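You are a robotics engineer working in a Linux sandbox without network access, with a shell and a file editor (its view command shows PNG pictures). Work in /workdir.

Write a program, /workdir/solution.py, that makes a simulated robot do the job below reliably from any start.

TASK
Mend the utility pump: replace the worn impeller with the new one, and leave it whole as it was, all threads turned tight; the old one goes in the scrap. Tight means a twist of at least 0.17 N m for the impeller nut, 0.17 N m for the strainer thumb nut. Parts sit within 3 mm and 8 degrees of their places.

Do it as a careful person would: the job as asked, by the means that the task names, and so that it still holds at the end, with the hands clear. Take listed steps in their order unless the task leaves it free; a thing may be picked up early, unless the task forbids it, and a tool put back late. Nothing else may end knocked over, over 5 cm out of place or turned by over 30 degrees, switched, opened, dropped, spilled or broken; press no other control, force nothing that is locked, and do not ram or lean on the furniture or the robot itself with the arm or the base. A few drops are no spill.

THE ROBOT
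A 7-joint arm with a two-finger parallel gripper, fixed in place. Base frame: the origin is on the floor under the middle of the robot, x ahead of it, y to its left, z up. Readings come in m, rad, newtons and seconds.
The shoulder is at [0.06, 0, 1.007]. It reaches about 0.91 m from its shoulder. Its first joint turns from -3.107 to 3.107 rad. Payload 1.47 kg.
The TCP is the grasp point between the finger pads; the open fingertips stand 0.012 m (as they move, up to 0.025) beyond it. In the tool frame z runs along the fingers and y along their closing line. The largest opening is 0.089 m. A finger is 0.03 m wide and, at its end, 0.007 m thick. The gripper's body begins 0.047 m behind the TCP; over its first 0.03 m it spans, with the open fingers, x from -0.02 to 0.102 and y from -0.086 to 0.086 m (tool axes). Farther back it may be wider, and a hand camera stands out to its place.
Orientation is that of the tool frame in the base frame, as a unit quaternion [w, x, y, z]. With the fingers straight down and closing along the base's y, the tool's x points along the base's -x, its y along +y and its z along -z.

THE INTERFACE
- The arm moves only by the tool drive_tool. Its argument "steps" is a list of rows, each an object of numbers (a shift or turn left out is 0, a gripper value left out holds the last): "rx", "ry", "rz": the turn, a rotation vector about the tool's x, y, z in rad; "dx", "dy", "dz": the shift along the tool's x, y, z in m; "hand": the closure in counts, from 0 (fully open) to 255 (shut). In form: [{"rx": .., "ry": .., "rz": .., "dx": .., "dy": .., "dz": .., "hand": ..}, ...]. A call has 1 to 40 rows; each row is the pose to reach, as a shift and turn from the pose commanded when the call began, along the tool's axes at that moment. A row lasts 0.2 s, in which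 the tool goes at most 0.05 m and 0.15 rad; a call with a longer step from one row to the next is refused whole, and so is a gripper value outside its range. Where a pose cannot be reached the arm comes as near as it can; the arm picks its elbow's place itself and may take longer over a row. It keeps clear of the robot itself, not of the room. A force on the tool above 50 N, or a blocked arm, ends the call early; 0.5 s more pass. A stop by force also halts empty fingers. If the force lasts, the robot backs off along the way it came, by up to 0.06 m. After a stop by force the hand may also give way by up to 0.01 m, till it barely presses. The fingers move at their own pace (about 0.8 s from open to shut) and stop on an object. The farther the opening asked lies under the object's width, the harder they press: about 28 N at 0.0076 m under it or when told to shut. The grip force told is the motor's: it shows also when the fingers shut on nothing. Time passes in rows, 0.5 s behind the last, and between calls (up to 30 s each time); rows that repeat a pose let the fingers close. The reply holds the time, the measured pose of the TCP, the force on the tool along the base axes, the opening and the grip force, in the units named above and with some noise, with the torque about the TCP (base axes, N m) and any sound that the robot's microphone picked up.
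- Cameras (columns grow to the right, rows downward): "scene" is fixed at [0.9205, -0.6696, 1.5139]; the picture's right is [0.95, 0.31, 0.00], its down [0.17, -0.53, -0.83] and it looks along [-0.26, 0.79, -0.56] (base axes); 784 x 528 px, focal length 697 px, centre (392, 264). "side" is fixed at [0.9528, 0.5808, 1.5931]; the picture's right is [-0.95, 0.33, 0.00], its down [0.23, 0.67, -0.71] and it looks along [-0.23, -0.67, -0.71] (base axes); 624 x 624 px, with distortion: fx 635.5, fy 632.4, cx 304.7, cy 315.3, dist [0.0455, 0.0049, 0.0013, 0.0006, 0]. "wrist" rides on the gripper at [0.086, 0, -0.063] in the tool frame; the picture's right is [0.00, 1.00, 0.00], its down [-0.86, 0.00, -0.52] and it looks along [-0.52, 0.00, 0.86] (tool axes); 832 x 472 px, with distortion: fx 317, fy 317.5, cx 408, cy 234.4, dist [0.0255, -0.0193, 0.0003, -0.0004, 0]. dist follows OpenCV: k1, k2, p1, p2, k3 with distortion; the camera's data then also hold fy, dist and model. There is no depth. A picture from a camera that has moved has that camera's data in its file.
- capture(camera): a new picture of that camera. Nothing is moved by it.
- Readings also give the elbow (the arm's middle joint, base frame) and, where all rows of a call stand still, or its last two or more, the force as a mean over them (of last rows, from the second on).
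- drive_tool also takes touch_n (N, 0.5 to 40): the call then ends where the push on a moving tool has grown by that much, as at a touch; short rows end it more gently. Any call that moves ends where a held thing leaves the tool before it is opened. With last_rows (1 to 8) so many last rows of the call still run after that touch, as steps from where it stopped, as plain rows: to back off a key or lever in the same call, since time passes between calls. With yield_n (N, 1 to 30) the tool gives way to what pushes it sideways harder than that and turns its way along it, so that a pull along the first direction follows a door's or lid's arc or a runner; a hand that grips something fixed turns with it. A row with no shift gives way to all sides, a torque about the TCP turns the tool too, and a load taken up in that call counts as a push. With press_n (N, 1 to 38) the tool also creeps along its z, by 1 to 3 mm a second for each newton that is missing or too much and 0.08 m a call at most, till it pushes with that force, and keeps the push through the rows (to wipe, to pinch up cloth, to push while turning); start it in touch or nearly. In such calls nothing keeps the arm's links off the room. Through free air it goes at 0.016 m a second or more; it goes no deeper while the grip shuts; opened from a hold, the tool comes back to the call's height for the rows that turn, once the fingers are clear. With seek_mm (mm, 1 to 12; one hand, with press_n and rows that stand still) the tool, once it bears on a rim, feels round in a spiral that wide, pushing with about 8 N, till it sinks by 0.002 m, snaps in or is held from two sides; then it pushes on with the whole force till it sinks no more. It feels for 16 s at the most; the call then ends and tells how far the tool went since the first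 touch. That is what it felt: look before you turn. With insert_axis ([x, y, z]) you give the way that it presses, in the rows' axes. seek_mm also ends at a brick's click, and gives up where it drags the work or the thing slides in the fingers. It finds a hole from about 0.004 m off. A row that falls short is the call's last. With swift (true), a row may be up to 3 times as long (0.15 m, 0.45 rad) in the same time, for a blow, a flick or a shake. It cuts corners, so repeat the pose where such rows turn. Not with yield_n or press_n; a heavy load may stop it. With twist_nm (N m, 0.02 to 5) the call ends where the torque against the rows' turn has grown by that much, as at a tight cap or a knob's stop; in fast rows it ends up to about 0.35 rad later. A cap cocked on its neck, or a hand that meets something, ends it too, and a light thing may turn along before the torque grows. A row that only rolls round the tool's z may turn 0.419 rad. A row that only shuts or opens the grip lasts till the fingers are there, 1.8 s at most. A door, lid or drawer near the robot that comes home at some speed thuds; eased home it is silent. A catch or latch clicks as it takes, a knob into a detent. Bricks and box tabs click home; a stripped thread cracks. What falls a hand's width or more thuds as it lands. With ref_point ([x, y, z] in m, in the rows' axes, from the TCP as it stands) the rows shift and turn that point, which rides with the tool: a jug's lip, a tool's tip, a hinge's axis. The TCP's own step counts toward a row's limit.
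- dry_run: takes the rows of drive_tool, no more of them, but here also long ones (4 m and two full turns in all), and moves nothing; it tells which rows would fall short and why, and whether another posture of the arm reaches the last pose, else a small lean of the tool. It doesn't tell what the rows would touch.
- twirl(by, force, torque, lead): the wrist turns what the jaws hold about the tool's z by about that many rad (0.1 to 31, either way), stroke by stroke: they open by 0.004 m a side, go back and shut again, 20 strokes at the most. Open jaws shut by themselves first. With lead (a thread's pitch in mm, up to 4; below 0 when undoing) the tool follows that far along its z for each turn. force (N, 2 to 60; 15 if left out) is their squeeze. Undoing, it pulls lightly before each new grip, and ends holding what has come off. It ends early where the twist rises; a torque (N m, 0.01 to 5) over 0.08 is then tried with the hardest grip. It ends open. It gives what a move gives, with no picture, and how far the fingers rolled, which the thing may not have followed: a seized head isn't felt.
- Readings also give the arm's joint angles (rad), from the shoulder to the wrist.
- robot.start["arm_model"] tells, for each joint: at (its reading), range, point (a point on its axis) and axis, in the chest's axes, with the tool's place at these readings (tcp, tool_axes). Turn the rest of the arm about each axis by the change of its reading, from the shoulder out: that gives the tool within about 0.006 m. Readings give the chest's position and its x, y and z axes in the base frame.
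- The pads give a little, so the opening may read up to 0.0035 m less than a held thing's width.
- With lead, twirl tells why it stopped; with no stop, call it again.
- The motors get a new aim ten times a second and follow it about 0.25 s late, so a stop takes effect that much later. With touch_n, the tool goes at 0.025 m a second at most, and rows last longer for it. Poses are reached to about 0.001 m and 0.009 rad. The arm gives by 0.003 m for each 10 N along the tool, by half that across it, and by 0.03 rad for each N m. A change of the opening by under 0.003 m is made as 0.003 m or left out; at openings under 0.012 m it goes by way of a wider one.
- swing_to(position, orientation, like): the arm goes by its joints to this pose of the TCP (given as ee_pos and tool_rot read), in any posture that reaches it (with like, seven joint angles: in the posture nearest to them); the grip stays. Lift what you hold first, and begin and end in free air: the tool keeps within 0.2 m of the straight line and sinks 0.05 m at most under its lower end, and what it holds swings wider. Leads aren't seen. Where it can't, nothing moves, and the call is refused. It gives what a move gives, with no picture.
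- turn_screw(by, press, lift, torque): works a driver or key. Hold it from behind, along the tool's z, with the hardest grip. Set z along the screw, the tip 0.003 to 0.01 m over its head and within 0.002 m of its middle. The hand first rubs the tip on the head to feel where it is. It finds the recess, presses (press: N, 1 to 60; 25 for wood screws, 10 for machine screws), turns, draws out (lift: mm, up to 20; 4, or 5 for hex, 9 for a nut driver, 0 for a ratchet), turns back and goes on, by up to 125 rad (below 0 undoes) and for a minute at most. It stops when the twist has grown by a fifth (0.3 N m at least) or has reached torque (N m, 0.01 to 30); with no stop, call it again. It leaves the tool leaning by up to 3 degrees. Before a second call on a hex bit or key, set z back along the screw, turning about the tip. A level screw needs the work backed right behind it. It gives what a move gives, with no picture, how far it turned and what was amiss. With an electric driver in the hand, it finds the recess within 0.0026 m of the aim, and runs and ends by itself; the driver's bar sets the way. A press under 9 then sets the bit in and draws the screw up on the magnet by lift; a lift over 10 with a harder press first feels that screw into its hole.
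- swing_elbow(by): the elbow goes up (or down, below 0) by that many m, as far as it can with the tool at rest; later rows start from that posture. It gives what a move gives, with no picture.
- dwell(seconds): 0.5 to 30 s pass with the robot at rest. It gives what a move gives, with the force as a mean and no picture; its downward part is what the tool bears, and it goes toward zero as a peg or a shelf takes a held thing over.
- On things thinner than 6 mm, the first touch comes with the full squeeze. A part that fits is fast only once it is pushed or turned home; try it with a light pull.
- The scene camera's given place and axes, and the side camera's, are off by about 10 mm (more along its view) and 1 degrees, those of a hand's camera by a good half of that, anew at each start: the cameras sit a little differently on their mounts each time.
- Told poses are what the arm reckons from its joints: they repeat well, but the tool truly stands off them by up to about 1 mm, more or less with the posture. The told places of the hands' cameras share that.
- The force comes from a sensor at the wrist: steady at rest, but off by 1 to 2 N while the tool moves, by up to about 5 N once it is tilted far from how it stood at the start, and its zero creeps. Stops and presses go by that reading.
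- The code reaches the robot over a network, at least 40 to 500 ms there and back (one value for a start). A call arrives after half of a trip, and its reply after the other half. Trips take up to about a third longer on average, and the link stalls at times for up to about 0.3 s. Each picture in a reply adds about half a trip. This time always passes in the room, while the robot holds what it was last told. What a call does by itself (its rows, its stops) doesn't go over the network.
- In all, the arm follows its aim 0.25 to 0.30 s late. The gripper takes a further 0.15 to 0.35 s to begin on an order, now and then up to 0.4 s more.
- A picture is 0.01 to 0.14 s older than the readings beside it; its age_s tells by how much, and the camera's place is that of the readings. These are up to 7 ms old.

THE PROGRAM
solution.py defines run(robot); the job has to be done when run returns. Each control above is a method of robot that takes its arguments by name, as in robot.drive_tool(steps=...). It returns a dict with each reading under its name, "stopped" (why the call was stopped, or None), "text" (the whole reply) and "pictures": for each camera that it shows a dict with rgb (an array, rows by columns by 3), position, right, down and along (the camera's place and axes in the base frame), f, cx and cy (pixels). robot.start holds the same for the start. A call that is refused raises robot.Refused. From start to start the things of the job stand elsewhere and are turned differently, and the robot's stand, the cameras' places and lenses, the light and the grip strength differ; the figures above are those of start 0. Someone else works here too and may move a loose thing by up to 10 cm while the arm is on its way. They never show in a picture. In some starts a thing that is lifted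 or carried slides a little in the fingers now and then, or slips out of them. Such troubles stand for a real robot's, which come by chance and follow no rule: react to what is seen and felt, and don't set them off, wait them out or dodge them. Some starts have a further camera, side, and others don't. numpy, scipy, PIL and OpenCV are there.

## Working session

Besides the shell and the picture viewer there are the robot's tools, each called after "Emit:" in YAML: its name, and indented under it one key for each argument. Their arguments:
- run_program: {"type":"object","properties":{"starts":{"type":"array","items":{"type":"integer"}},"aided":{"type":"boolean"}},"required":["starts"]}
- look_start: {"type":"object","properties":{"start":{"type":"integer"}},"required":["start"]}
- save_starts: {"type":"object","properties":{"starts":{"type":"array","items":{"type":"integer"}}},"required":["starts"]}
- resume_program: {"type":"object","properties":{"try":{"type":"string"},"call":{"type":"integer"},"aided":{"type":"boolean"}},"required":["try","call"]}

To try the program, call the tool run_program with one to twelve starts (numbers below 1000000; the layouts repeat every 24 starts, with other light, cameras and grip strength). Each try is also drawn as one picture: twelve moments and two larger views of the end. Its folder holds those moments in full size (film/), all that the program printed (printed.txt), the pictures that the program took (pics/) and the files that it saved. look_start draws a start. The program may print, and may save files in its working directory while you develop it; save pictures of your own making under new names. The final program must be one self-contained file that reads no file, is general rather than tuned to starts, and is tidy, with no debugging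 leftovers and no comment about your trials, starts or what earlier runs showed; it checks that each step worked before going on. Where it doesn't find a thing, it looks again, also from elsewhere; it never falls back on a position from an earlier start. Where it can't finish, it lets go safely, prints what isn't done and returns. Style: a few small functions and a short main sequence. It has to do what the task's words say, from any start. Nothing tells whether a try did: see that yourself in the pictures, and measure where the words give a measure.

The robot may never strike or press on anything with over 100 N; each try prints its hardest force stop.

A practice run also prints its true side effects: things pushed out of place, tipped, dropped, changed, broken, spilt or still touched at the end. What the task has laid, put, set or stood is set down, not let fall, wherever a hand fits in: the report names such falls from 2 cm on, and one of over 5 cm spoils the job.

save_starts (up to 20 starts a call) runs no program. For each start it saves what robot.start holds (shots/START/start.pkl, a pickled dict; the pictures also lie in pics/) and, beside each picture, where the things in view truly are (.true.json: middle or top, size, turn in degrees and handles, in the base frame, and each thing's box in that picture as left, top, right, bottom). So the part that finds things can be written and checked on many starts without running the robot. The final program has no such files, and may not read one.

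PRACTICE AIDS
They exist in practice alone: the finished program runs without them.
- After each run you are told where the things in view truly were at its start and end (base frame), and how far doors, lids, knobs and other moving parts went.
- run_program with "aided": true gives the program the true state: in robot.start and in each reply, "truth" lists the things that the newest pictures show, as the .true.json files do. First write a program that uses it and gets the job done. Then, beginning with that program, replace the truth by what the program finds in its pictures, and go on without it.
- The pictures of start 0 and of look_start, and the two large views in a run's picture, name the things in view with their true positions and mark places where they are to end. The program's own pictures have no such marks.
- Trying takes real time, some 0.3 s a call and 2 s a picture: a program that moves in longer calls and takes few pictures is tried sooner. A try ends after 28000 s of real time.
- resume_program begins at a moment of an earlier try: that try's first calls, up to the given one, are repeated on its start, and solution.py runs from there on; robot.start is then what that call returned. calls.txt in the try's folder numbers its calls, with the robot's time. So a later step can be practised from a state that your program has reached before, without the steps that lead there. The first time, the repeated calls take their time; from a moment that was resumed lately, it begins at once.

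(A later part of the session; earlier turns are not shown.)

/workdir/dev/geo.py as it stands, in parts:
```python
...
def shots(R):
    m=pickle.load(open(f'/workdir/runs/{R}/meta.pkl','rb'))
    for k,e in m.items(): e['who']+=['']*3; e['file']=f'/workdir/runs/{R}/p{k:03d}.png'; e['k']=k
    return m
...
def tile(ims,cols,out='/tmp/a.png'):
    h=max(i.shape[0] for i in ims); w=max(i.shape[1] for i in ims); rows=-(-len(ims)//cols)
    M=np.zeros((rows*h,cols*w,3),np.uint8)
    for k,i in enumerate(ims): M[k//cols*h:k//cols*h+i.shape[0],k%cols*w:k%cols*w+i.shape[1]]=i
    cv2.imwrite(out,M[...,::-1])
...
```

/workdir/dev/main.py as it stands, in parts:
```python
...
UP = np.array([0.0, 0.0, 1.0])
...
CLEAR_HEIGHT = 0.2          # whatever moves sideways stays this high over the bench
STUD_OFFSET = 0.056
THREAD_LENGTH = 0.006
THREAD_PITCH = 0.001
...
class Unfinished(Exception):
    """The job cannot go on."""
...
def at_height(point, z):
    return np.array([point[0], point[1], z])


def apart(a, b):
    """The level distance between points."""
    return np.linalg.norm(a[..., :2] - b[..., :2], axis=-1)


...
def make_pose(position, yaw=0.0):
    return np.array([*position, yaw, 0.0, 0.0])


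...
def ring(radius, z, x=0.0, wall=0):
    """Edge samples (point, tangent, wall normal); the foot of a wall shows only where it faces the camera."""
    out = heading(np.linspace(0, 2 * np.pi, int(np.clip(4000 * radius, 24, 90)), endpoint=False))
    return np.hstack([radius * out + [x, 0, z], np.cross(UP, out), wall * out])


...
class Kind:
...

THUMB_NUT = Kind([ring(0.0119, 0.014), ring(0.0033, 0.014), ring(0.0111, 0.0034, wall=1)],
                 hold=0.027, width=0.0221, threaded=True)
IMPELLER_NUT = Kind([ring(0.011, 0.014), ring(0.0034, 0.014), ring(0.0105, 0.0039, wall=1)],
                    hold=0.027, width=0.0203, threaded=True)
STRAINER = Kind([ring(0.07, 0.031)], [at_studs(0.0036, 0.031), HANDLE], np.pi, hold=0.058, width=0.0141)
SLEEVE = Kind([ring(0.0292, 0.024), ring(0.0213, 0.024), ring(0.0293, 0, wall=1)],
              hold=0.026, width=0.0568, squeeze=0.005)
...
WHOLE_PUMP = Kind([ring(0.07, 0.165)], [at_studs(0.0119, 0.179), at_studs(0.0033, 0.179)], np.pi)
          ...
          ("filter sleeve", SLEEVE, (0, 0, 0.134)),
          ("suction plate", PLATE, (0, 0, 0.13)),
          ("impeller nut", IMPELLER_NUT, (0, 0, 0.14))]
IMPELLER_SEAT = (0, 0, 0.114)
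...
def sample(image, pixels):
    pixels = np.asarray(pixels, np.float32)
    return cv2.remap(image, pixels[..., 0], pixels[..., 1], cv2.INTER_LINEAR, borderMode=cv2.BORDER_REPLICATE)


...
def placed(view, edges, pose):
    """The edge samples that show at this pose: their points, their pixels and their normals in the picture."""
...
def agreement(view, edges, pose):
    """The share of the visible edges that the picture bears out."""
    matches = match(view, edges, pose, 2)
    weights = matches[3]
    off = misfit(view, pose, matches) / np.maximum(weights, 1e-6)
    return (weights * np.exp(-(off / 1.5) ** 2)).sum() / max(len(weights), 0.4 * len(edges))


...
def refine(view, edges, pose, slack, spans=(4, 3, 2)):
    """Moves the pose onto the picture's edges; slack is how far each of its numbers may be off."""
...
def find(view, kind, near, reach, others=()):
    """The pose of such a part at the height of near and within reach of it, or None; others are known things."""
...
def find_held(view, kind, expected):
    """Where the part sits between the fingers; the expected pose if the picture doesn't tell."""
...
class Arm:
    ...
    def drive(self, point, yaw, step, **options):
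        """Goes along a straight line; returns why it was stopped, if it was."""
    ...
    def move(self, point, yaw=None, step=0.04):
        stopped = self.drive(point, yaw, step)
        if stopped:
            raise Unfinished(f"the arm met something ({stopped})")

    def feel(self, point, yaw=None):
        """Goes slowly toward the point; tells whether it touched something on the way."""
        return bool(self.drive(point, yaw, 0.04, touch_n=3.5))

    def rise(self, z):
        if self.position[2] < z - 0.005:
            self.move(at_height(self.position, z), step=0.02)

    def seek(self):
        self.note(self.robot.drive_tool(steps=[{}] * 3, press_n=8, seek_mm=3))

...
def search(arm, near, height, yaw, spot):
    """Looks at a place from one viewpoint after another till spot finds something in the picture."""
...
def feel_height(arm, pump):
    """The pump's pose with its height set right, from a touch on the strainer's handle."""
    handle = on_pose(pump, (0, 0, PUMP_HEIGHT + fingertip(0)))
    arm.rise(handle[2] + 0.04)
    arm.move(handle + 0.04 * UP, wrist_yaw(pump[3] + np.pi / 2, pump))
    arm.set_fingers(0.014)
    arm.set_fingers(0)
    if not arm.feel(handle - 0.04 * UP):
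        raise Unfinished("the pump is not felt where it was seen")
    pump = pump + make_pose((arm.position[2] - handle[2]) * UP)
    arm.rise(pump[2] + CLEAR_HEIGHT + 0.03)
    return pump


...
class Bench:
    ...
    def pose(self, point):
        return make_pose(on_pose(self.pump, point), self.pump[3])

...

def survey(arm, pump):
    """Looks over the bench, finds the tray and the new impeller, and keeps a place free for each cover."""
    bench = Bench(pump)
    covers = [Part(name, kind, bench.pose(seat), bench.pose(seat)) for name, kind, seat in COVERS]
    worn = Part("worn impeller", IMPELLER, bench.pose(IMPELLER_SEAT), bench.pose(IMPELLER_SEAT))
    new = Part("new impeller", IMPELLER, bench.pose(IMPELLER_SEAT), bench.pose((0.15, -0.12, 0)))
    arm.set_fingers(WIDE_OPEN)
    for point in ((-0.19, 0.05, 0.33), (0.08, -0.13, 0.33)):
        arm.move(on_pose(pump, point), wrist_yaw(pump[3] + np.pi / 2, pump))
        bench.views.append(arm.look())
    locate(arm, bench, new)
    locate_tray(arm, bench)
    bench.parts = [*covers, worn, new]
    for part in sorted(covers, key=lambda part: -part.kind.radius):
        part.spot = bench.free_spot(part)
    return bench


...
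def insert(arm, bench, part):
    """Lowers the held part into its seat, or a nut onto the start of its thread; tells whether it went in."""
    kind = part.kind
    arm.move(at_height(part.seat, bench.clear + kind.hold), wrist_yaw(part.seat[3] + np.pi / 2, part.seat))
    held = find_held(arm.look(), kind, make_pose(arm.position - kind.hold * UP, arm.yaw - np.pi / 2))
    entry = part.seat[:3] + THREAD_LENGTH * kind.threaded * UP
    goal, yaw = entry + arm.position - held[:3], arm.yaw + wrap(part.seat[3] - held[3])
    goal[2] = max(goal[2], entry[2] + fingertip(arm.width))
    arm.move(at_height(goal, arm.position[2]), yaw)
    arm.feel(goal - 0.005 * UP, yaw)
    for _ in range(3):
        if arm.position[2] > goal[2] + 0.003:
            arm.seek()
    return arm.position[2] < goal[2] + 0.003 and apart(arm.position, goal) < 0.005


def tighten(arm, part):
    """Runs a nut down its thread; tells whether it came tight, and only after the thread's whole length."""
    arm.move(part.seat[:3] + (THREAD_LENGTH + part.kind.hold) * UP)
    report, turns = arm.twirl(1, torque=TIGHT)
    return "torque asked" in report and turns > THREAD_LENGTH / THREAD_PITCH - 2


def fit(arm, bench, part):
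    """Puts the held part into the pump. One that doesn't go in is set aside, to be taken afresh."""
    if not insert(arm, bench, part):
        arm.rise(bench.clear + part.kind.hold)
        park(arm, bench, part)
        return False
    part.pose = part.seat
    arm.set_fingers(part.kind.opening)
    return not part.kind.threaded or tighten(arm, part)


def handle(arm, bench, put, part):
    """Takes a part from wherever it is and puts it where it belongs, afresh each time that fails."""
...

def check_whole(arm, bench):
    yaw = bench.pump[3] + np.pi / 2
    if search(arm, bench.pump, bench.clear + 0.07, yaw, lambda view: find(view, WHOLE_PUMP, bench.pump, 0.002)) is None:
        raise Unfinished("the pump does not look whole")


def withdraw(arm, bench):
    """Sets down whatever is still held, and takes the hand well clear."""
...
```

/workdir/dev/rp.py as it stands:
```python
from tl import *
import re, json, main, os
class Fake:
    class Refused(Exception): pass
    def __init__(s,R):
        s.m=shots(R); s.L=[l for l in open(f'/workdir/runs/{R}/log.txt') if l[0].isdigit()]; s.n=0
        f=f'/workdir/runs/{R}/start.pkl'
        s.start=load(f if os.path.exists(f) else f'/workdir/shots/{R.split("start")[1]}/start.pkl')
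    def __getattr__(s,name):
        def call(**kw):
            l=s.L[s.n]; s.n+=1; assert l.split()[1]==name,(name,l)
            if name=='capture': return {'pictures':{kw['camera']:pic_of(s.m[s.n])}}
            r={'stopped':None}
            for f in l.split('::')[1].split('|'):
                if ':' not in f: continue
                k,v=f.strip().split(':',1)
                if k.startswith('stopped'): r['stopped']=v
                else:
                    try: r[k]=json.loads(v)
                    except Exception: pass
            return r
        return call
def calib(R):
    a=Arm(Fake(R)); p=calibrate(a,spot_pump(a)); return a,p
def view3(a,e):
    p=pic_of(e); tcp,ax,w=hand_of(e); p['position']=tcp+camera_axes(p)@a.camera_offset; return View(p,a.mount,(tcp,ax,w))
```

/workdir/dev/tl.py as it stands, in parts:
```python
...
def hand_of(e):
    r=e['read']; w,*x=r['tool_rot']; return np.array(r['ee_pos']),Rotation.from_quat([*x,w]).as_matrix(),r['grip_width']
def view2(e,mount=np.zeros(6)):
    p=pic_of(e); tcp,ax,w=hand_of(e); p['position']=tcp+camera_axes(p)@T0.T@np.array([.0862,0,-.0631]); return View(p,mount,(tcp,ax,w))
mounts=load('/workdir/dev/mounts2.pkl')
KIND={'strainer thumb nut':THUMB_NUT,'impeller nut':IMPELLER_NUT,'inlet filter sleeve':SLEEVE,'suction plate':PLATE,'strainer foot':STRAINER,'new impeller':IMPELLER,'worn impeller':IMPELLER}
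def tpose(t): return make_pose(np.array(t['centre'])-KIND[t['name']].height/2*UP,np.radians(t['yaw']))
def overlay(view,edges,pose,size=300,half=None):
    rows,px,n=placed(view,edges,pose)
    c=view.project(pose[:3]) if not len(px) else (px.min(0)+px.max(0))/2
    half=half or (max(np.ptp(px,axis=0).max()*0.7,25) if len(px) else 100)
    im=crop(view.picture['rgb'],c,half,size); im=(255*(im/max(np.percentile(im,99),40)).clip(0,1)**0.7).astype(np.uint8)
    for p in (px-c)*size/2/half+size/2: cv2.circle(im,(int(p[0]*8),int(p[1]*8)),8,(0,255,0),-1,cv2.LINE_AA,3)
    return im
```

View /tmp/a.png

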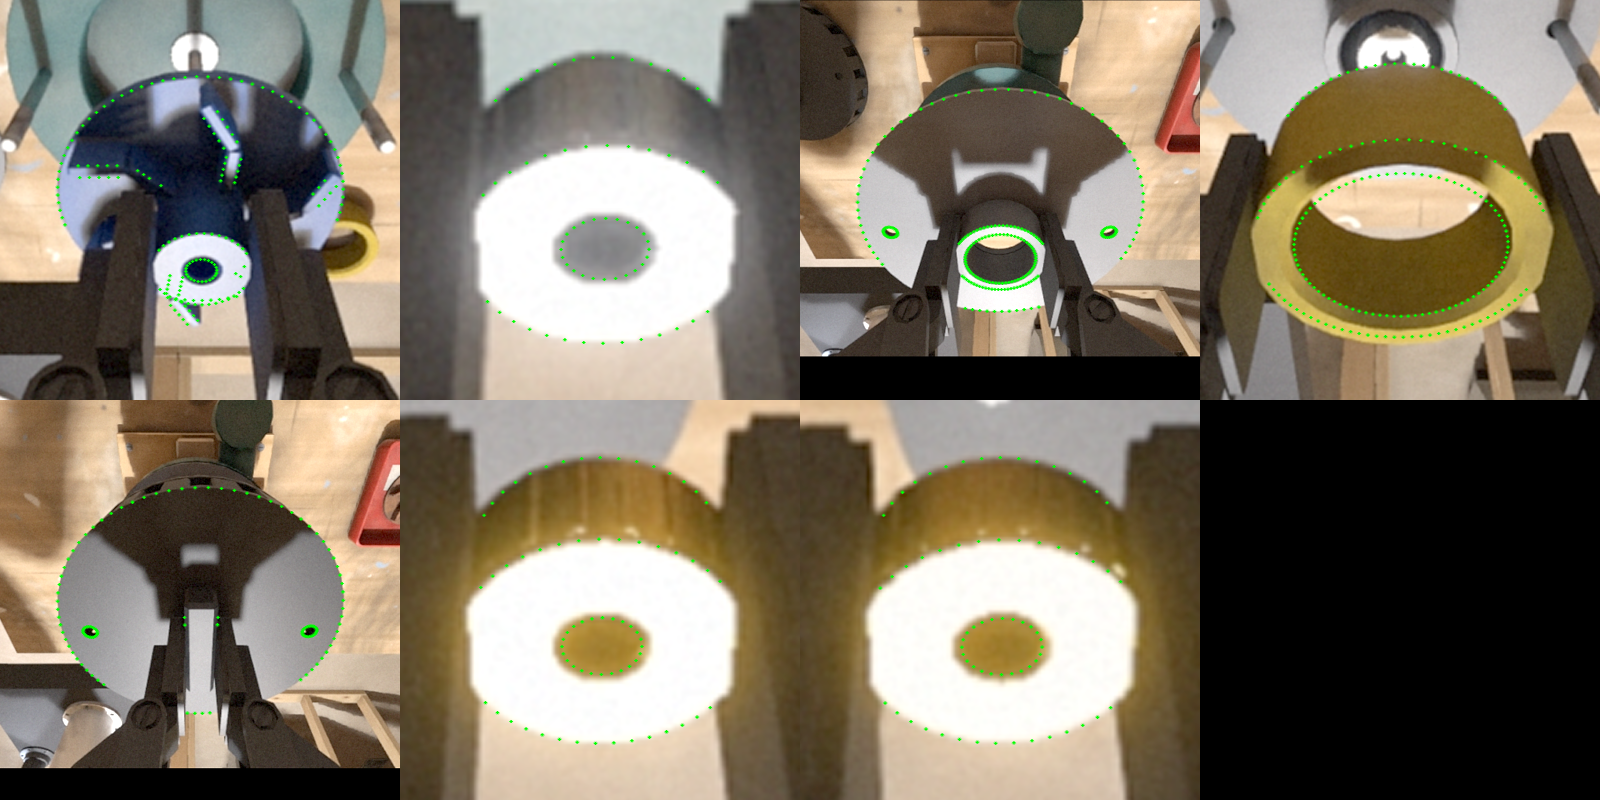

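```bash
cd /workdir/dev && cat > /tmp/t1.py <<'E'
import sys; sys.path.insert(0,'/workdir/dev')
from rp import *
import copy
a,p=calib('012_start1'); ims=[]
cases=[(view3(a,e),e) for k,e in shots('012_start1').items() if k==220]
for R in ('011_start2','011_start5','011_start7','011_start16'):
    cases+=[(view2(e,mounts[R]),e) for k,e in shots(R).items() if 'sleeve' in e['part'] and e['read']['grip_force']>10 and e['who'][2]=='fit']
for v,e in cases:
    tcp,ax,w=hand_of(e)
    t=[t for t in e['truth'] if 'sleeve' in t['name']][0]
    ex=make_pose(tcp-SLEEVE.hold*UP,np.arctan2(ax[1,0],ax[0,0])-np.pi/2); print(e['file'],e['read']['grip_force'],w,'true',(tpose(t)-ex)[:3]*1000,t['tilt'])
    best=None
    for sx,sy in ((1,1),(1,1.02),(1,1.04),(1,1.06),(.98,1.02),(.98,1.04),(1.01,1.04),(1.02,1.06)):
        kd=copy.copy(SLEEVE); kd.edges=SLEEVE.edges*[sx,sy,1,1,1,1,1,1,1]; h=find_held(v,kd,ex); g=agreement(v,kd.edges,h)
        print('   ',sx,sy,(h-ex)*1000,round(g,2))
        if best is None or g>best[0]: best=(g,overlay(v,kd.edges,h,400))
    ims.append(best[1])
tile(ims,4)
E
python /tmp/t1.py
```

```text
/workdir/runs/012_start1/p220.png 16.8 0.0568 true [-0.2  0.2  0.5] 1
    1 1 [-2.35 -0.01 -2.49  0.    3.6  10.3 ] 0.47
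    1 1.02 [ -1.23  -0.93   0.78   0.   -30.03  26.66] 0.44
    1 1.04 [ 1.13  0.06 -0.9   0.    4.1   0.85] 0.46
    1 1.06 [  1.31   0.05  -0.93   0.     2.92 -12.07] 0.46
    0.98 1.02 [-1.26  0.12 -0.33  0.    0.75  6.9 ] 0.42
    0.98 1.04 [  3.08   0.13   0.43   0.     3.63 -12.42] 0.45
    1.01 1.04 [ 0.24  0.02 -1.5   0.    3.6   8.14] 0.47
    1.02 1.06 [-0.57 -0.02 -2.21  0.    3.8   1.24] 0.47
/workdir/runs/011_start2/p237.png 23.2 0.0568 true [1.  0.6 6.1] 0
    1 1 [ -0.5    0.13   5.21   0.    22.4  -13.78] 0.41
    1 1.02 [-1.22  0.63  5.41  0.   36.72 -3.88] 0.39
    1 1.04 [ 0.21 -0.05  9.02  0.   10.59 28.23] 0.42
    1 1.06 [-0.29 -0.    8.88  0.   16.56 23.23] 0.41
    0.98 1.02 [0. 0. 0. 0. 0. 0.] 0.17
    0.98 1.04 [0. 0. 0. 0. 0. 0.] 0.18
    1.01 1.04 [-0.09  0.04  8.76  0.   13.68 28.19] 0.42
    1.02 1.06 [-0.57  0.27  9.08  0.   19.64 32.88] 0.43
/workdir/runs/011_start2/p240.png 22.9 0.0568 true [0.7 0.4 6.6] 0
    1 1 [  0.44  -0.08   5.52   0.     4.9  -34.1 ] 0.49
    1 1.02 [ -0.05  -0.06   5.28   0.    11.09 -43.11] 0.48
    1 1.04 [  2.72  -0.2    6.08   0.     2.38 -25.39] 0.47
    1 1.06 [  2.76  -0.17   6.06   0.     4.49 -33.23] 0.46
    0.98 1.02 [  0.33  -0.13   5.5    0.     8.96 -43.99] 0.45
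    0.98 1.04 [  3.9   -0.36   6.67   0.    -3.41 -33.05] 0.44
    1.01 1.04 [ -0.85  -0.     4.82   0.    16.29 -46.67] 0.48
    1.02 1.06 [-0.32 -0.17  7.84  0.    4.25 -1.23] 0.49
/workdir/runs/011_start5/p234.png 27.5 0.0568 true [ 0.5  0.9 -0.7] 0
    1 1 [-0.05 -0.15 -0.52  0.    5.42 -1.07] 0.53
    1 1.02 [-0.47 -0.54 -0.99  0.   11.72 -7.13] 0.53
    1 1.04 [ -0.89  -0.9   -1.42   0.    17.8  -12.37] 0.52
    1 1.06 [ -1.36  -1.29  -1.94   0.    22.77 -18.37] 0.49
    0.98 1.02 [  0.07   0.06  -0.31   0.    15.25 -10.09] 0.5
    0.98 1.04 [ -0.38  -0.36  -0.81   0.    19.79 -16.06] 0.46
    1.01 1.04 [ -1.16  -1.19  -1.76   0.    16.03 -11.25] 0.53
    1.02 1.06 [ -1.91  -1.9   -2.63   0.    18.42 -12.51] 0.52
/workdir/runs/011_start5/p237.png 27.4 0.0568 true [ 1.   0.7 -0.6] 0
    1 1 [-0.21 -0.06 -0.88  0.   -5.26  6.99] 0.5
    1 1.02 [-0.63 -0.48 -1.37  0.   -0.75  0.52] 0.48
    1 1.04 [-1.14 -1.   -1.96  0.    2.21 -2.48] 0.45
    1 1.06 [-1.84 -1.7  -2.78  0.    6.84 -2.46] 0.41
    0.98 1.02 [-0.17  0.01 -0.71  0.   -2.57 -7.99] 0.43
    0.98 1.04 [ -0.72  -0.54  -1.34   0.     3.86 -10.74] 0.41
    1.01 1.04 [ -1.8   -1.47  -2.98   0.   -24.85  19.98] 0.45
    1.02 1.06 [ -2.2   -1.87  -3.57   0.   -19.37  12.2 ] 0.44
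/workdir/runs/011_start7/p231.png 27.6 0.057 true [-0.7  0.   0.6] 0
    1 1 [-0.92  0.39  0.11  0.   18.01  3.22] 0.5
    1 1.02 [-1.46  0.4  -0.27  0.   18.41 -3.64] 0.48
    1 1.04 [-2.02  0.38 -0.63  0.   18.97 -9.84] 0.47
    1 1.06 [ -2.57   0.35  -0.94   0.    18.33 -14.92] 0.45
    0.98 1.02 [-0.65  0.37  0.52  0.   19.33 -3.74] 0.45
    0.98 1.04 [-1.15  0.33  0.24  0.   15.52 -8.7 ] 0.43
    1.01 1.04 [-2.52  0.42 -1.06  0.   19.02 -8.77] 0.49
    1.02 1.06 [ -3.5    0.39  -1.79   0.    19.45 -14.05] 0.48
/workdir/runs/011_start7/p234.png 27.2 0.057 true [-0.5 -0.6  0.6] 0
    1 1 [-0.04  0.24  0.93  0.   12.47 21.84] 0.5
    1 1.02 [-0.67  0.2   0.46  0.   13.37 13.68] 0.51
    1 1.04 [-0.49 -0.06  0.85  0.   -4.47 -9.56] 0.45
    1 1.06 [ -1.13   0.02   0.34   0.     0.29 -19.95] 0.46
    0.98 1.02 [  1.91   0.    -3.62   0.    -6.55 -73.58] 0.54
    0.98 1.04 [  0.08   0.09   1.29   0.     2.67 -15.82] 0.46
    1.01 1.04 [-3.43  0.1  -1.98  0.    2.09 70.39] 0.51
    1.02 1.06 [ -1.32  -0.52   0.47   0.   -26.31 -14.97] 0.47
/workdir/runs/011_start16/p239.png 28.1 0.0567 true [ 0.6 -0.5  0.9] 0
    1 1 [ 0.09 -1.3   0.15  0.    0.02  4.59] 0.58
    1 1.02 [ 0.05 -1.95 -0.35  0.    7.02  4.35] 0.57
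    1 1.04 [ 0.05 -2.55 -0.8   0.   14.02  4.31] 0.56
    1 1.06 [ 0.42 -2.51  0.54  0.    1.32 -3.87] 0.43
    0.98 1.02 [ 0.   -1.2   0.2   0.    9.99  4.28] 0.53
    0.98 1.04 [ 0.01 -1.64 -0.14  0.   18.83  1.88] 0.49
    1.01 1.04 [ 0.12 -2.93 -1.1   0.   12.75  3.94] 0.57
    1.02 1.06 [ 0.06 -0.34 -0.33  0.   -4.56 -0.1 ] 0.47
/workdir/runs/011_start16/p242.png 27.2 0.0567 true [ 0.5 -0.9  0.8] 0
    1 1 [ 0.01 -0.89  0.59  0.    3.26  5.22] 0.56
    1 1.02 [ 0.   -1.51  0.16  0.   10.5   4.82] 0.56
    1 1.04 [ 0.02 -2.01 -0.2   0.   18.42  4.99] 0.55
    1 1.06 [-0.   -2.58 -0.6   0.   25.23  5.5 ] 0.53
    0.98 1.02 [-0.08 -0.75  0.74  0.   13.36  5.24] 0.53
    0.98 1.04 [-0.08 -1.28  0.38  0.   21.09  3.78] 0.5
    1.01 1.04 [ 0.04 -2.46 -0.56  0.   16.29  4.54] 0.56
    1.02 1.06 [ 0.06 -3.32 -1.18  0.   22.47  4.69] 0.56
```

View /tmp/a.png

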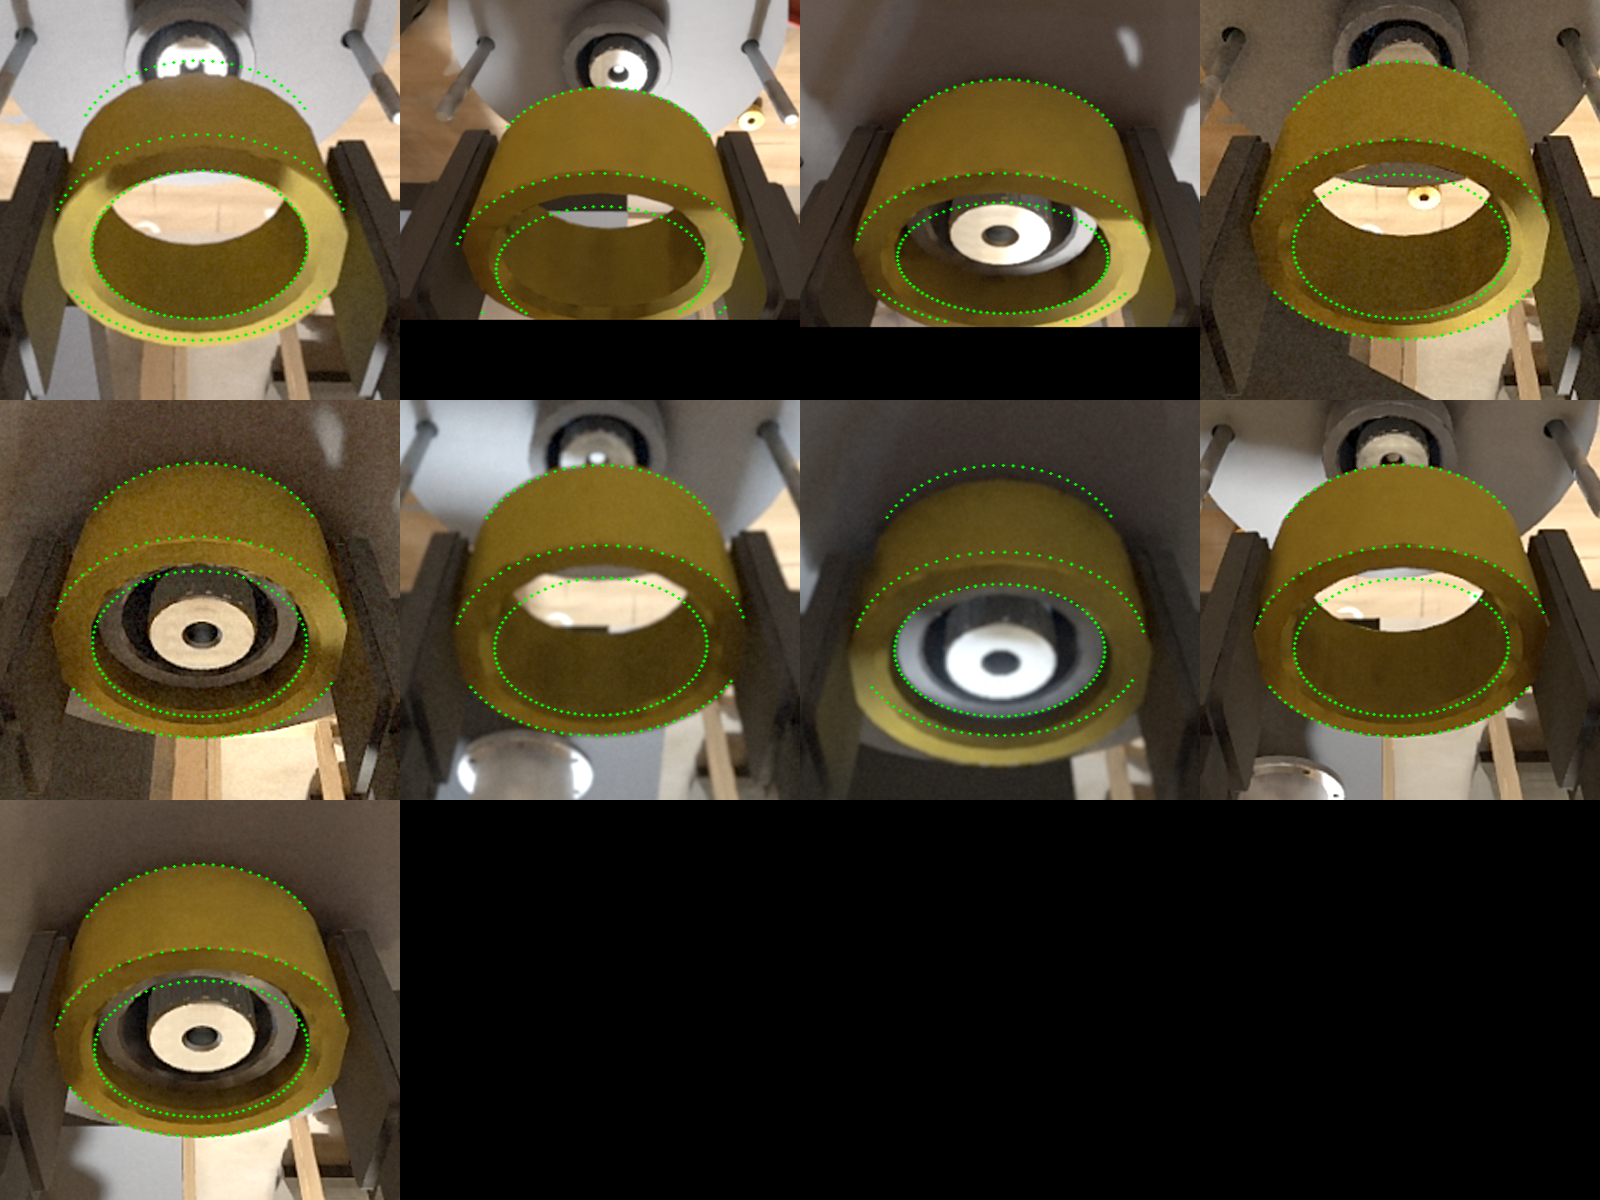

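```bash
cd /workdir/dev && cat > /tmp/t1.py <<'E'
import sys; sys.path.insert(0,'/workdir/dev')
from rp import *
import copy
a,p=calib('012_start1'); ims=[]
cases=[(view3(a,e),e) for k,e in shots('012_start1').items() if k in (220,215,103)]
for R in ('011_start2','011_start5','011_start7','011_start16'):
    cases+=[(view2(e,mounts[R]),e) for k,e in shots(R).items() if 'sleeve' in e['part'] and e['read']['grip_force']>10 and e['who'][2] in('fit','put')]
rs=np.arange(.019,.032,.00025); zs=np.arange(-.002,.027,.0005); S=np.zeros((3,len(zs),len(rs)))
outer=np.vstack([ring(0.0292,0.024),ring(0.0293,0,wall=1)])
for v,e in cases:
    t=[t for t in e['truth'] if 'sleeve' in t['name']][0]
    h=refine(v,outer,tpose(t),[.0005,.0005,.0005,0,.003,.003],(5,3,2)); print((h-tpose(t))*1000,agreement(v,outer,h))
    for i,z in enumerate(zs):
        for j,r in enumerate(rs):
            for q,w in enumerate((0,1,-1)):
                _,px,n=placed(v,ring(r,z,wall=w),h)
                if len(px):
                    c,s,en=cv2.split(sample(v.edges,px[:,None])); al=c[:,0]*(n[:,0]**2-n[:,1]**2)+s[:,0]*2*n[:,0]*n[:,1]
                    S[q,i,j]+=np.sqrt(np.maximum(al,0)).clip(0,.06).mean()
ims=[]
for q in range(3):
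    im=cv2.applyColorMap(cv2.resize((255*S[q]/S[q].max()).astype(np.uint8)[::-1],None,fx=10,fy=14,interpolation=0),cv2.COLORMAP_JET)[...,::-1].copy()
    for j in range(0,len(rs),4): cv2.putText(im,'%d'%round(rs[j]*1000),(j*10,12),0,.4,(255,255,255))
    for i in range(0,len(zs),4): cv2.putText(im,'%d'%round(zs[i]*1000),(0,(len(zs)-i)*14-3),0,.4,(255,255,255))
    ims.append(im)
tile(ims,3)
E
python /tmp/t1.py
```

```text
[-1.56  0.31 -1.56  0.   -0.29  1.07] 0.8879920319773881
[-1.2   0.03 -0.94  0.   -0.72  0.04] 0.7649496083690398
[-1.09 -0.11 -0.87  0.    3.73 17.1 ] 0.7103139558898253
[ 0.46 -0.34  0.02  0.    1.23 -4.26] 0.7700652228483393
[ 0.43 -0.37  0.03  0.   -0.6  -1.52] 0.7374055587691244
[-1.09 -0.7   0.49  0.    0.86 10.6 ] 0.6296062043527143
[ 0.31 -0.68  0.54  0.    0.76 -8.63] 0.7808609859408527
[ 0.91 -0.43 -0.6   0.   -0.6   3.73] 0.7992855893746925
[ 0.07 -0.42 -0.19  0.    1.84  6.67] 0.7401817958112789
[-0.56 -1.03  0.2   0.    2.31 -2.83] 0.793946057640971
[-0.98 -0.65 -0.02  0.   -0.16  2.84] 0.7279118238960214
[ 0.32  0.19 -1.01  0.    0.59  1.6 ] 0.810280337050751
[-0.16  0.62 -0.03  0.    0.51  2.48] 0.8212361082142956
[-0.    0.28 -0.46  0.    5.84  1.31] 0.6479700637162545
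[1.29 0.68 1.04 0.   0.26 1.09] 0.7098224382688663
[-0.08  0.4  -1.1   0.   -4.09 -3.38] 0.7856460735184754
[-0.05  0.55  0.49  0.    0.55  0.16] 0.7561329982322984
[-0.45 -0.68 -0.62  0.    1.65  1.76] 0.8654593691029846
[-0.48  0.06 -0.14  0.    3.36  2.1 ] 0.8621308662023514
```

View /tmp/a.png

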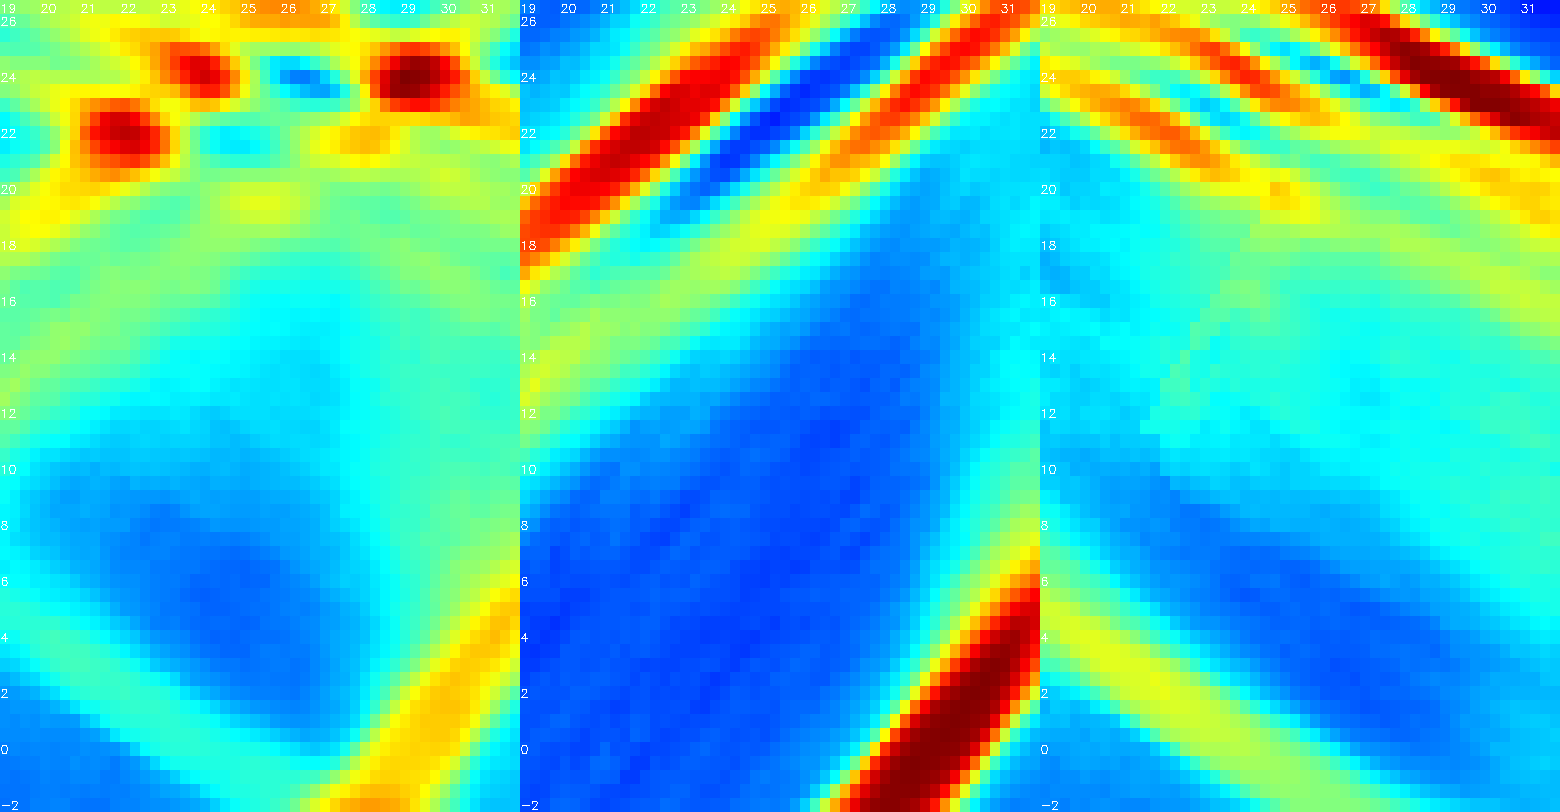

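```bash
cd /workdir/dev && sed -i 's/SLEEVE = Kind(\[ring(0.0292, 0.024), ring(0.0213, 0.024), ring(0.0293, 0, wall=1)\],/SLEEVE = Kind([ring(0.0292, 0.024), ring(0.0218, 0.022), ring(0.0293, 0, wall=1), ring(0.0218, 0.002, wall=-1)],/' main.py && cat > /tmp/t1.py <<'E'
import sys; sys.path.insert(0,'/workdir/dev')
from rp import *
a,p=calib('012_start1'); out=[]
allc=[(view3(a,e),e) for k,e in shots('012_start1').items() if e['cam']=='wrist' and e['part']]
for R in ('011_start2','011_start5','011_start7','011_start16'):
    allc+=[(view2(e,mounts[R]),e) for k,e in shots(R).items() if e['part'] and e['who'][2] in('fit','put','take')]
for name,rmax,zmax in (('strainer thumb nut',.014,.016),('impeller nut',.014,.016),('suction plate',.025,.025),('new impeller',.014,.028)):
    kd=KIND[name]; rs=np.linspace(.001,rmax,40); zs=np.linspace(-.001,zmax,40); S=np.zeros((2,40,40)); n_=0
    for v,e in allc:
        if name.split()[-2:]!=e['part'].split()[-2:]: continue
        tcp=hand_of(e)[0]
        T=[t for t in e['truth'] if t['name']==name and np.linalg.norm(np.array(t['centre'])-tcp)<.07]
        if not T: continue
        h=refine(v,kd.edges,tpose(T[0]),[.0005,.0005,.0005,.01*bool(kd.period),.003,.003],(5,3,2)); n_+=1
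        if n_>14: break
        for i,z in enumerate(zs):
            for j,r in enumerate(rs):
                for q,w in enumerate((0,1)):
                    _,px,n=placed(v,ring(r,z,wall=w),h)
                    if len(px):
                        c,s,en=cv2.split(sample(v.edges,px[:,None])); al=c[:,0]*(n[:,0]**2-n[:,1]**2)+s[:,0]*2*n[:,0]*n[:,1]
                        S[q,i,j]+=np.sqrt(np.maximum(al,0)).clip(0,.12).mean()
    for q in range(2):
        im=cv2.applyColorMap(cv2.resize((255*S[q]/S[q].max()).astype(np.uint8)[::-1],None,fx=10,fy=10,interpolation=0),cv2.COLORMAP_JET)[...,::-1].copy()
        for j in range(0,40,4): cv2.putText(im,'%.1f'%(rs[j]*1000),(j*10,12),0,.35,(255,255,255))
        for i in range(0,40,3): cv2.putText(im,'%.1f'%(zs[i]*1000),(0,(40-i)*10-2),0,.35,(255,255,255))
        for e_ in np.unique(np.c_[np.hypot(*kd.rings[:,:2].T),kd.rings[:,2]].round(5),axis=0): cv2.drawMarker(im,(int(np.interp(e_[0],rs,range(40))*10+5),int(395-np.interp(e_[1],zs,range(40))*10)),(255,255,255),0,12)
        out.append(im)
tile(out,4)
E
time python /tmp/t1.py
```

```text
real	1m10.541s
user	1m8.020s
sys	0m2.853s
```

View /tmp/a.png

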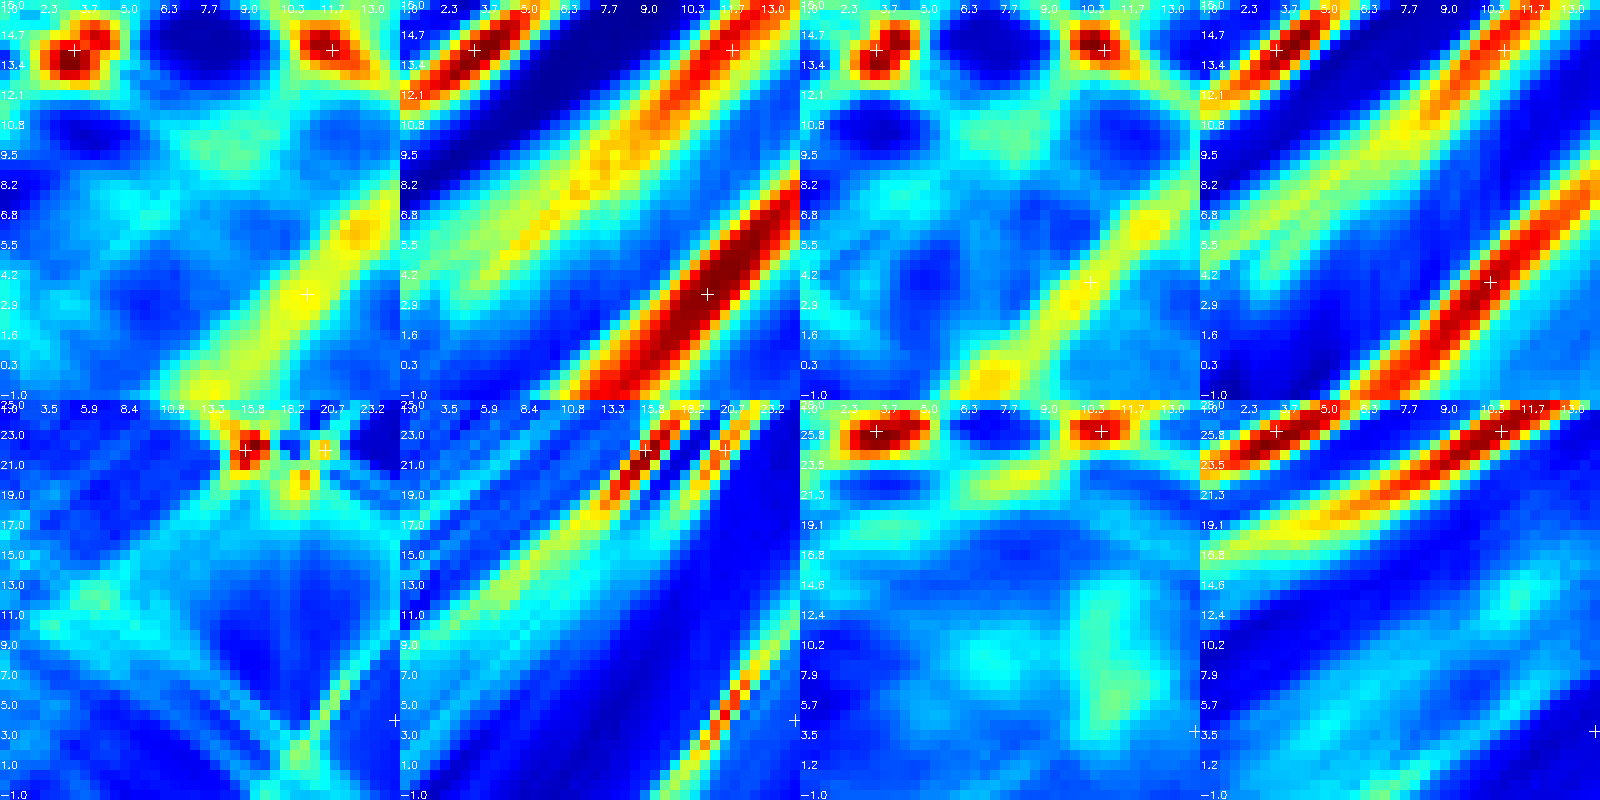

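```bash
cd /workdir && python - <<'E'
s=open('dev/main.py').read()
def rep(a,b):
    global s
    assert s.count(a)==1,a
    s=s.replace(a,b)
rep('ring(0.0119, 0.014), ring(0.0033, 0.014), ring(0.0111','ring(0.0117, 0.014), ring(0.0033, 0.014), ring(0.0111')
rep('IMPELLER_NUT = Kind([ring(0.011, 0.014)','IMPELLER_NUT = Kind([ring(0.0108, 0.014)')
rep('''        stopped = self.drive(point, yaw, step)
        if stopped:
            raise Unfinished(f"the arm met something ({stopped})")
''','''        """Goes to a point through free air, and once more if that ends beside it."""
        for _ in range(2):
            stopped = self.drive(point, yaw, step)
            if stopped:
                raise Unfinished(f"the arm met something ({stopped})")
            if np.linalg.norm(self.position - point[:3]) < 0.003:
                break
''')
rep('''    arm.feel(goal - 0.005 * UP, yaw)
    for _ in range(3):
        if arm.position[2] > goal[2] + 0.003:
            arm.seek()
    return arm.position[2] < goal[2] + 0.003 and apart(arm.position, goal) < 0.005
''','''    for attempt in range(5):
        if attempt % 3 == 2:
            arm.seek()
        else:
            arm.feel(at_height(arm.position if attempt > 2 else goal, goal[2] - 0.005), yaw)
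        if arm.position[2] < goal[2] + 0.003:
            return apart(arm.position, goal) < 0.005
    return False
''')
rep('''    return not part.kind.threaded or tighten(arm, part)
''','''    return (not part.kind.threaded or tighten(arm, part)) and is_seen(arm, bench, part.kind, part.seat)
''')
rep('''def check_whole(arm, bench):
    yaw = bench.pump[3] + np.pi / 2
    if search(arm, bench.pump, bench.clear + 0.07, yaw, lambda view: find(view, WHOLE_PUMP, bench.pump, 0.002)) is None:
        raise Unfinished("the pump does not look whole")


''','')
rep('''def survey(arm, pump):''','''def is_seen(arm, bench, kind, pose):
    """Tells whether such a part shows at this pose on the pump."""
    def spot(view):
        found = find(view, kind, pose, 0.002)
        return found if found is not None and apart(found, pose) < 0.0025 else None

    arm.rise(bench.clear + 0.03)
    return search(arm, pose, bench.clear + 0.045, pose[3] + np.pi / 2, spot) is not None


def survey(arm, pump):''')
rep('''        check_whole(arm, bench)
''','''        if not is_seen(arm, bench, WHOLE_PUMP, bench.pump):
            raise Unfinished("the pump does not look whole")
''')
rep('''    pump = pump + make_pose((arm.position[2] - handle[2]) * UP)''','''    pump = pump + make_pose((arm.position[2] + TOUCH_GIVE - handle[2]) * UP)''')
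rep('''STUD_OFFSET = 0.056
''','''TOUCH_GIVE = 0.001          # how far a touch presses on before it stops
STUD_OFFSET = 0.056
''')
open('dev/main.py','w').write(s)
E
cat > dev/hook.py <<'E'


# ---------------------------------------------------------------- dev hook
import pickle as _pk, sys as _sys, time as _time
_NOTES = []
class _Spy:
    def __init__(s, robot):
        s._r = robot; s.start = robot.start; s.Refused = robot.Refused; s.n = 0; s.truth = robot.start.get('truth'); s.log = open('log.txt', 'w'); s.meta = {}
        s.last = robot.start; s.part = ''
        _pk.dump(dict(robot.start), open('start.pkl', 'wb'))
    def say(s, text, loud=False):
        s.log.write('# %d %s\n' % (s.n, text)); s.log.flush()
        if loud: _NOTES.append('%d %s' % (s.n, text))
    def __getattr__(s, name):
        f = getattr(s._r, name)
        def call(**kw):
            fr = _sys._getframe(1); who = []; part = ''
            while fr and fr.f_code.co_name not in ('run', '<module>'):
                who.append(fr.f_code.co_name)
                p = fr.f_locals.get('part')
                if p is not None and not part: part = getattr(p, 'name', '')
                fr = fr.f_back
            who = [w for w in who if not w.startswith(('<', '_'))]; s.part = part
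            r = f(**kw); s.n += 1
            if 'ee_pos' in r: s.last = r
            L = [l for l in r['text'].split('\n') if not l.startswith(('chest', 'elbow', 'truth', 'joints allow', 'mean force'))]
            txt = ' | '.join(L).replace('wrist_', '').replace("; the commanded pose now lies on the row's line, as far along as the tool got", '')
            a = {k: v for k, v in kw.items() if k not in ('steps', 'orientation', 'like')}
            s.log.write('%d %s [%s] %s %s :: %s\n' % (s.n, name, part, '<'.join(who[:5]), a or '', txt if name != 'capture' else '')); s.log.flush()
            for word in ('left the tool', 'heard', 'short', 'reach', 'hold nothing'):
                if word in txt and name != 'capture': _NOTES.append('%d %s: %s %s' % (s.n, word, part, who[2:4])); break
            if 'seek_mm' in kw: _NOTES.append('%d seek %s' % (s.n, part))
            if name == 'capture':
                if r.get('truth') is not None: s.truth = r['truth']
                pic = dict(r['pictures'][kw['camera']]); rgb = pic.pop('rgb')
                cv2.imwrite('p%03d.png' % s.n, rgb[..., ::-1])
                s.meta[s.n] = dict(pic=pic, cam=kw['camera'], truth=r.get('truth'), who=who, part=part, read={k: s.last[k] for k in ('ee_pos', 'tool_rot', 'grip_width', 'grip_force', 't', 'joint angles')})
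                _pk.dump(s.meta, open('meta.pkl', 'wb'))
            return r
        return call
def _mm(p): return None if p is None else np.round(np.asarray(p) * 1000, 1).tolist()
def _wrap(name, after):
    f = globals()[name]
    def _g(*a, **k):
        r = f(*a, **k); after(r, *a, **k); return r
    globals()[name] = _g
def _true(kind, pose):
    T = [np.array(t['centre']) - kind.height / 2 * UP - pose[:3] for t in SPY.truth or [] if 'centre' in t]
    return _mm(min(T, key=np.linalg.norm)) if T else None
_wrap('calibrate', lambda r, arm, p: SPY.say('pump %s mount %s' % (_mm(r), _mm(arm.mount))))
_wrap('find_held', lambda r, v, kind, e: SPY.say('held %s agr %.2f true-est %s' % (_mm(r - e), agreement(v, kind.edges, r), _true(kind, r))))
_wrap('find', lambda r, v, kind, near, reach, *o: SPY.say('find reach %s none' % reach, reach < 0.02) if r is None else SPY.say('find reach %s at %s moved %.1f agr %.2f true-est %s' % (reach, _mm(r[:4]), 1000 * apart(r, near), agreement(v, kind.edges, r), _true(kind, r)), reach > 0.02))
for _n in ('reach_for', 'insert', 'tighten', 'is_seen', 'park', 'scrap'):
    _wrap(_n, lambda r, *a, _n=_n: r or SPY.say('%s FALSE %s' % (_n, SPY.part), True))
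_run = run
def run(robot):
    global SPY
    SPY = _Spy(robot); t0 = _time.time()
    try: _run(SPY)
    finally: print('; '.join(n.split(' at ')[0] for n in _NOTES)[:900]); print('real %.0f s, cpu %.0f s' % (_time.time() - t0, _time.process_time()))
E
cat dev/main.py dev/hook.py > solution.py && python -c "import solution" && cd dev && cat > /tmp/t1.py <<'E'
import sys; sys.path.insert(0,'/workdir/dev')
from rp import *
for R in ('011_start2','011_start5','011_start7','011_start16'):
    m=shots(R); ks=sorted(m)
    for k in ks:
        e=m[k]
        if e['who'][:2]==['look','fit']:
            tcp=hand_of(e)[0]; T=[t for t in e['truth'] if t['name']==e['part'] and apart(np.array(t['centre']),tcp)<.01]
            if not T: print(R,k,e['part'],'no truth'); continue
            kd=KIND[e['part']]; v=view2(e,mounts[R]); r=find(v,kd,tpose(T[0]),.002)
            print(R,k,e['part'],None if r is None else ((r-tpose(T[0]))[:4]*1000,round(agreement(v,kd.edges,r),2)))
E
python /tmp/t1.py
```

```text
011_start2 174 new impeller (array([ 0.2 , -1.08,  0.  , -2.63]), np.float64(0.65))
011_start2 200 impeller nut (array([ 0.15, -0.81,  0.  ,  0.  ]), np.float64(0.71))
011_start2 222 suction plate (array([-0.4 , -1.47,  0.  , -4.13]), np.float64(0.72))
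011_start2 244 inlet filter sleeve (array([ 0.51, -0.36,  0.  ,  0.  ]), np.float64(0.69))
011_start2 266 strainer foot (array([-0.6 , -1.42,  0.  , -1.86]), np.float64(0.64))
011_start2 290 strainer thumb nut (array([ 0.2 , -0.69,  0.  ,  0.  ]), np.float64(0.67))
011_start2 316 strainer thumb nut (array([ 0.33, -1.19,  0.  ,  0.  ]), np.float64(0.72))
011_start5 173 new impeller (array([0.06, 0.1 , 0.  , 3.12]), np.float64(0.7))
011_start5 197 impeller nut (array([-0.22, -0.26,  0.  ,  0.  ]), np.float64(0.83))
011_start5 219 suction plate (array([-0.25, -0.16,  0.  ,  1.69]), np.float64(0.78))
011_start5 241 inlet filter sleeve (array([-0.68, -0.45,  0.  ,  0.  ]), np.float64(0.75))
011_start5 263 strainer foot (array([-0.01,  0.35,  0.  , -0.75]), np.float64(0.67))
011_start5 297 strainer thumb nut (array([-0.81,  0.22,  0.  ,  0.  ]), np.float64(0.69))
011_start5 322 strainer thumb nut (array([ 0.19, -0.03,  0.  ,  0.  ]), np.float64(0.71))
011_start7 170 new impeller (array([ 0.26, -0.01,  0.  , -1.27]), np.float64(0.65))
011_start7 194 impeller nut (array([0.5 , 0.28, 0.  , 0.  ]), np.float64(0.58))
011_start7 216 suction plate (array([ 0.31,  0.44,  0.  , -7.21]), np.float64(0.76))
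011_start7 238 inlet filter sleeve (array([0.36, 0.45, 0.  , 0.  ]), np.float64(0.46))
011_start7 260 strainer foot (array([0.11, 0.8 , 0.  , 2.3 ]), np.float64(0.58))
011_start7 284 strainer thumb nut (array([0.62, 1.15, 0.  , 0.  ]), np.float64(0.58))
011_start7 308 strainer thumb nut (array([0.96, 0.83, 0.  , 0.  ]), np.float64(0.62))
011_start16 178 new impeller (array([-0.28, -0.41,  0.  ,  9.73]), np.float64(0.7))
011_start16 202 impeller nut (array([-0.21,  0.2 ,  0.  ,  0.  ]), np.float64(0.77))
011_start16 224 suction plate (array([-0.22,  0.62,  0.  ,  5.82]), np.float64(0.8))
011_start16 246 inlet filter sleeve (array([-0.94,  0.32,  0.  ,  0.  ]), np.float64(0.7))
011_start16 268 strainer foot (array([-0.34, -0.18,  0.  ,  1.42]), np.float64(0.68))
011_start16 292 strainer thumb nut (array([-0.1 ,  0.56,  0.  ,  0.  ]), np.float64(0.74))
011_start16 316 strainer thumb nut (array([0.12, 0.03, 0.  , 0.  ]), np.float64(0.77))
```

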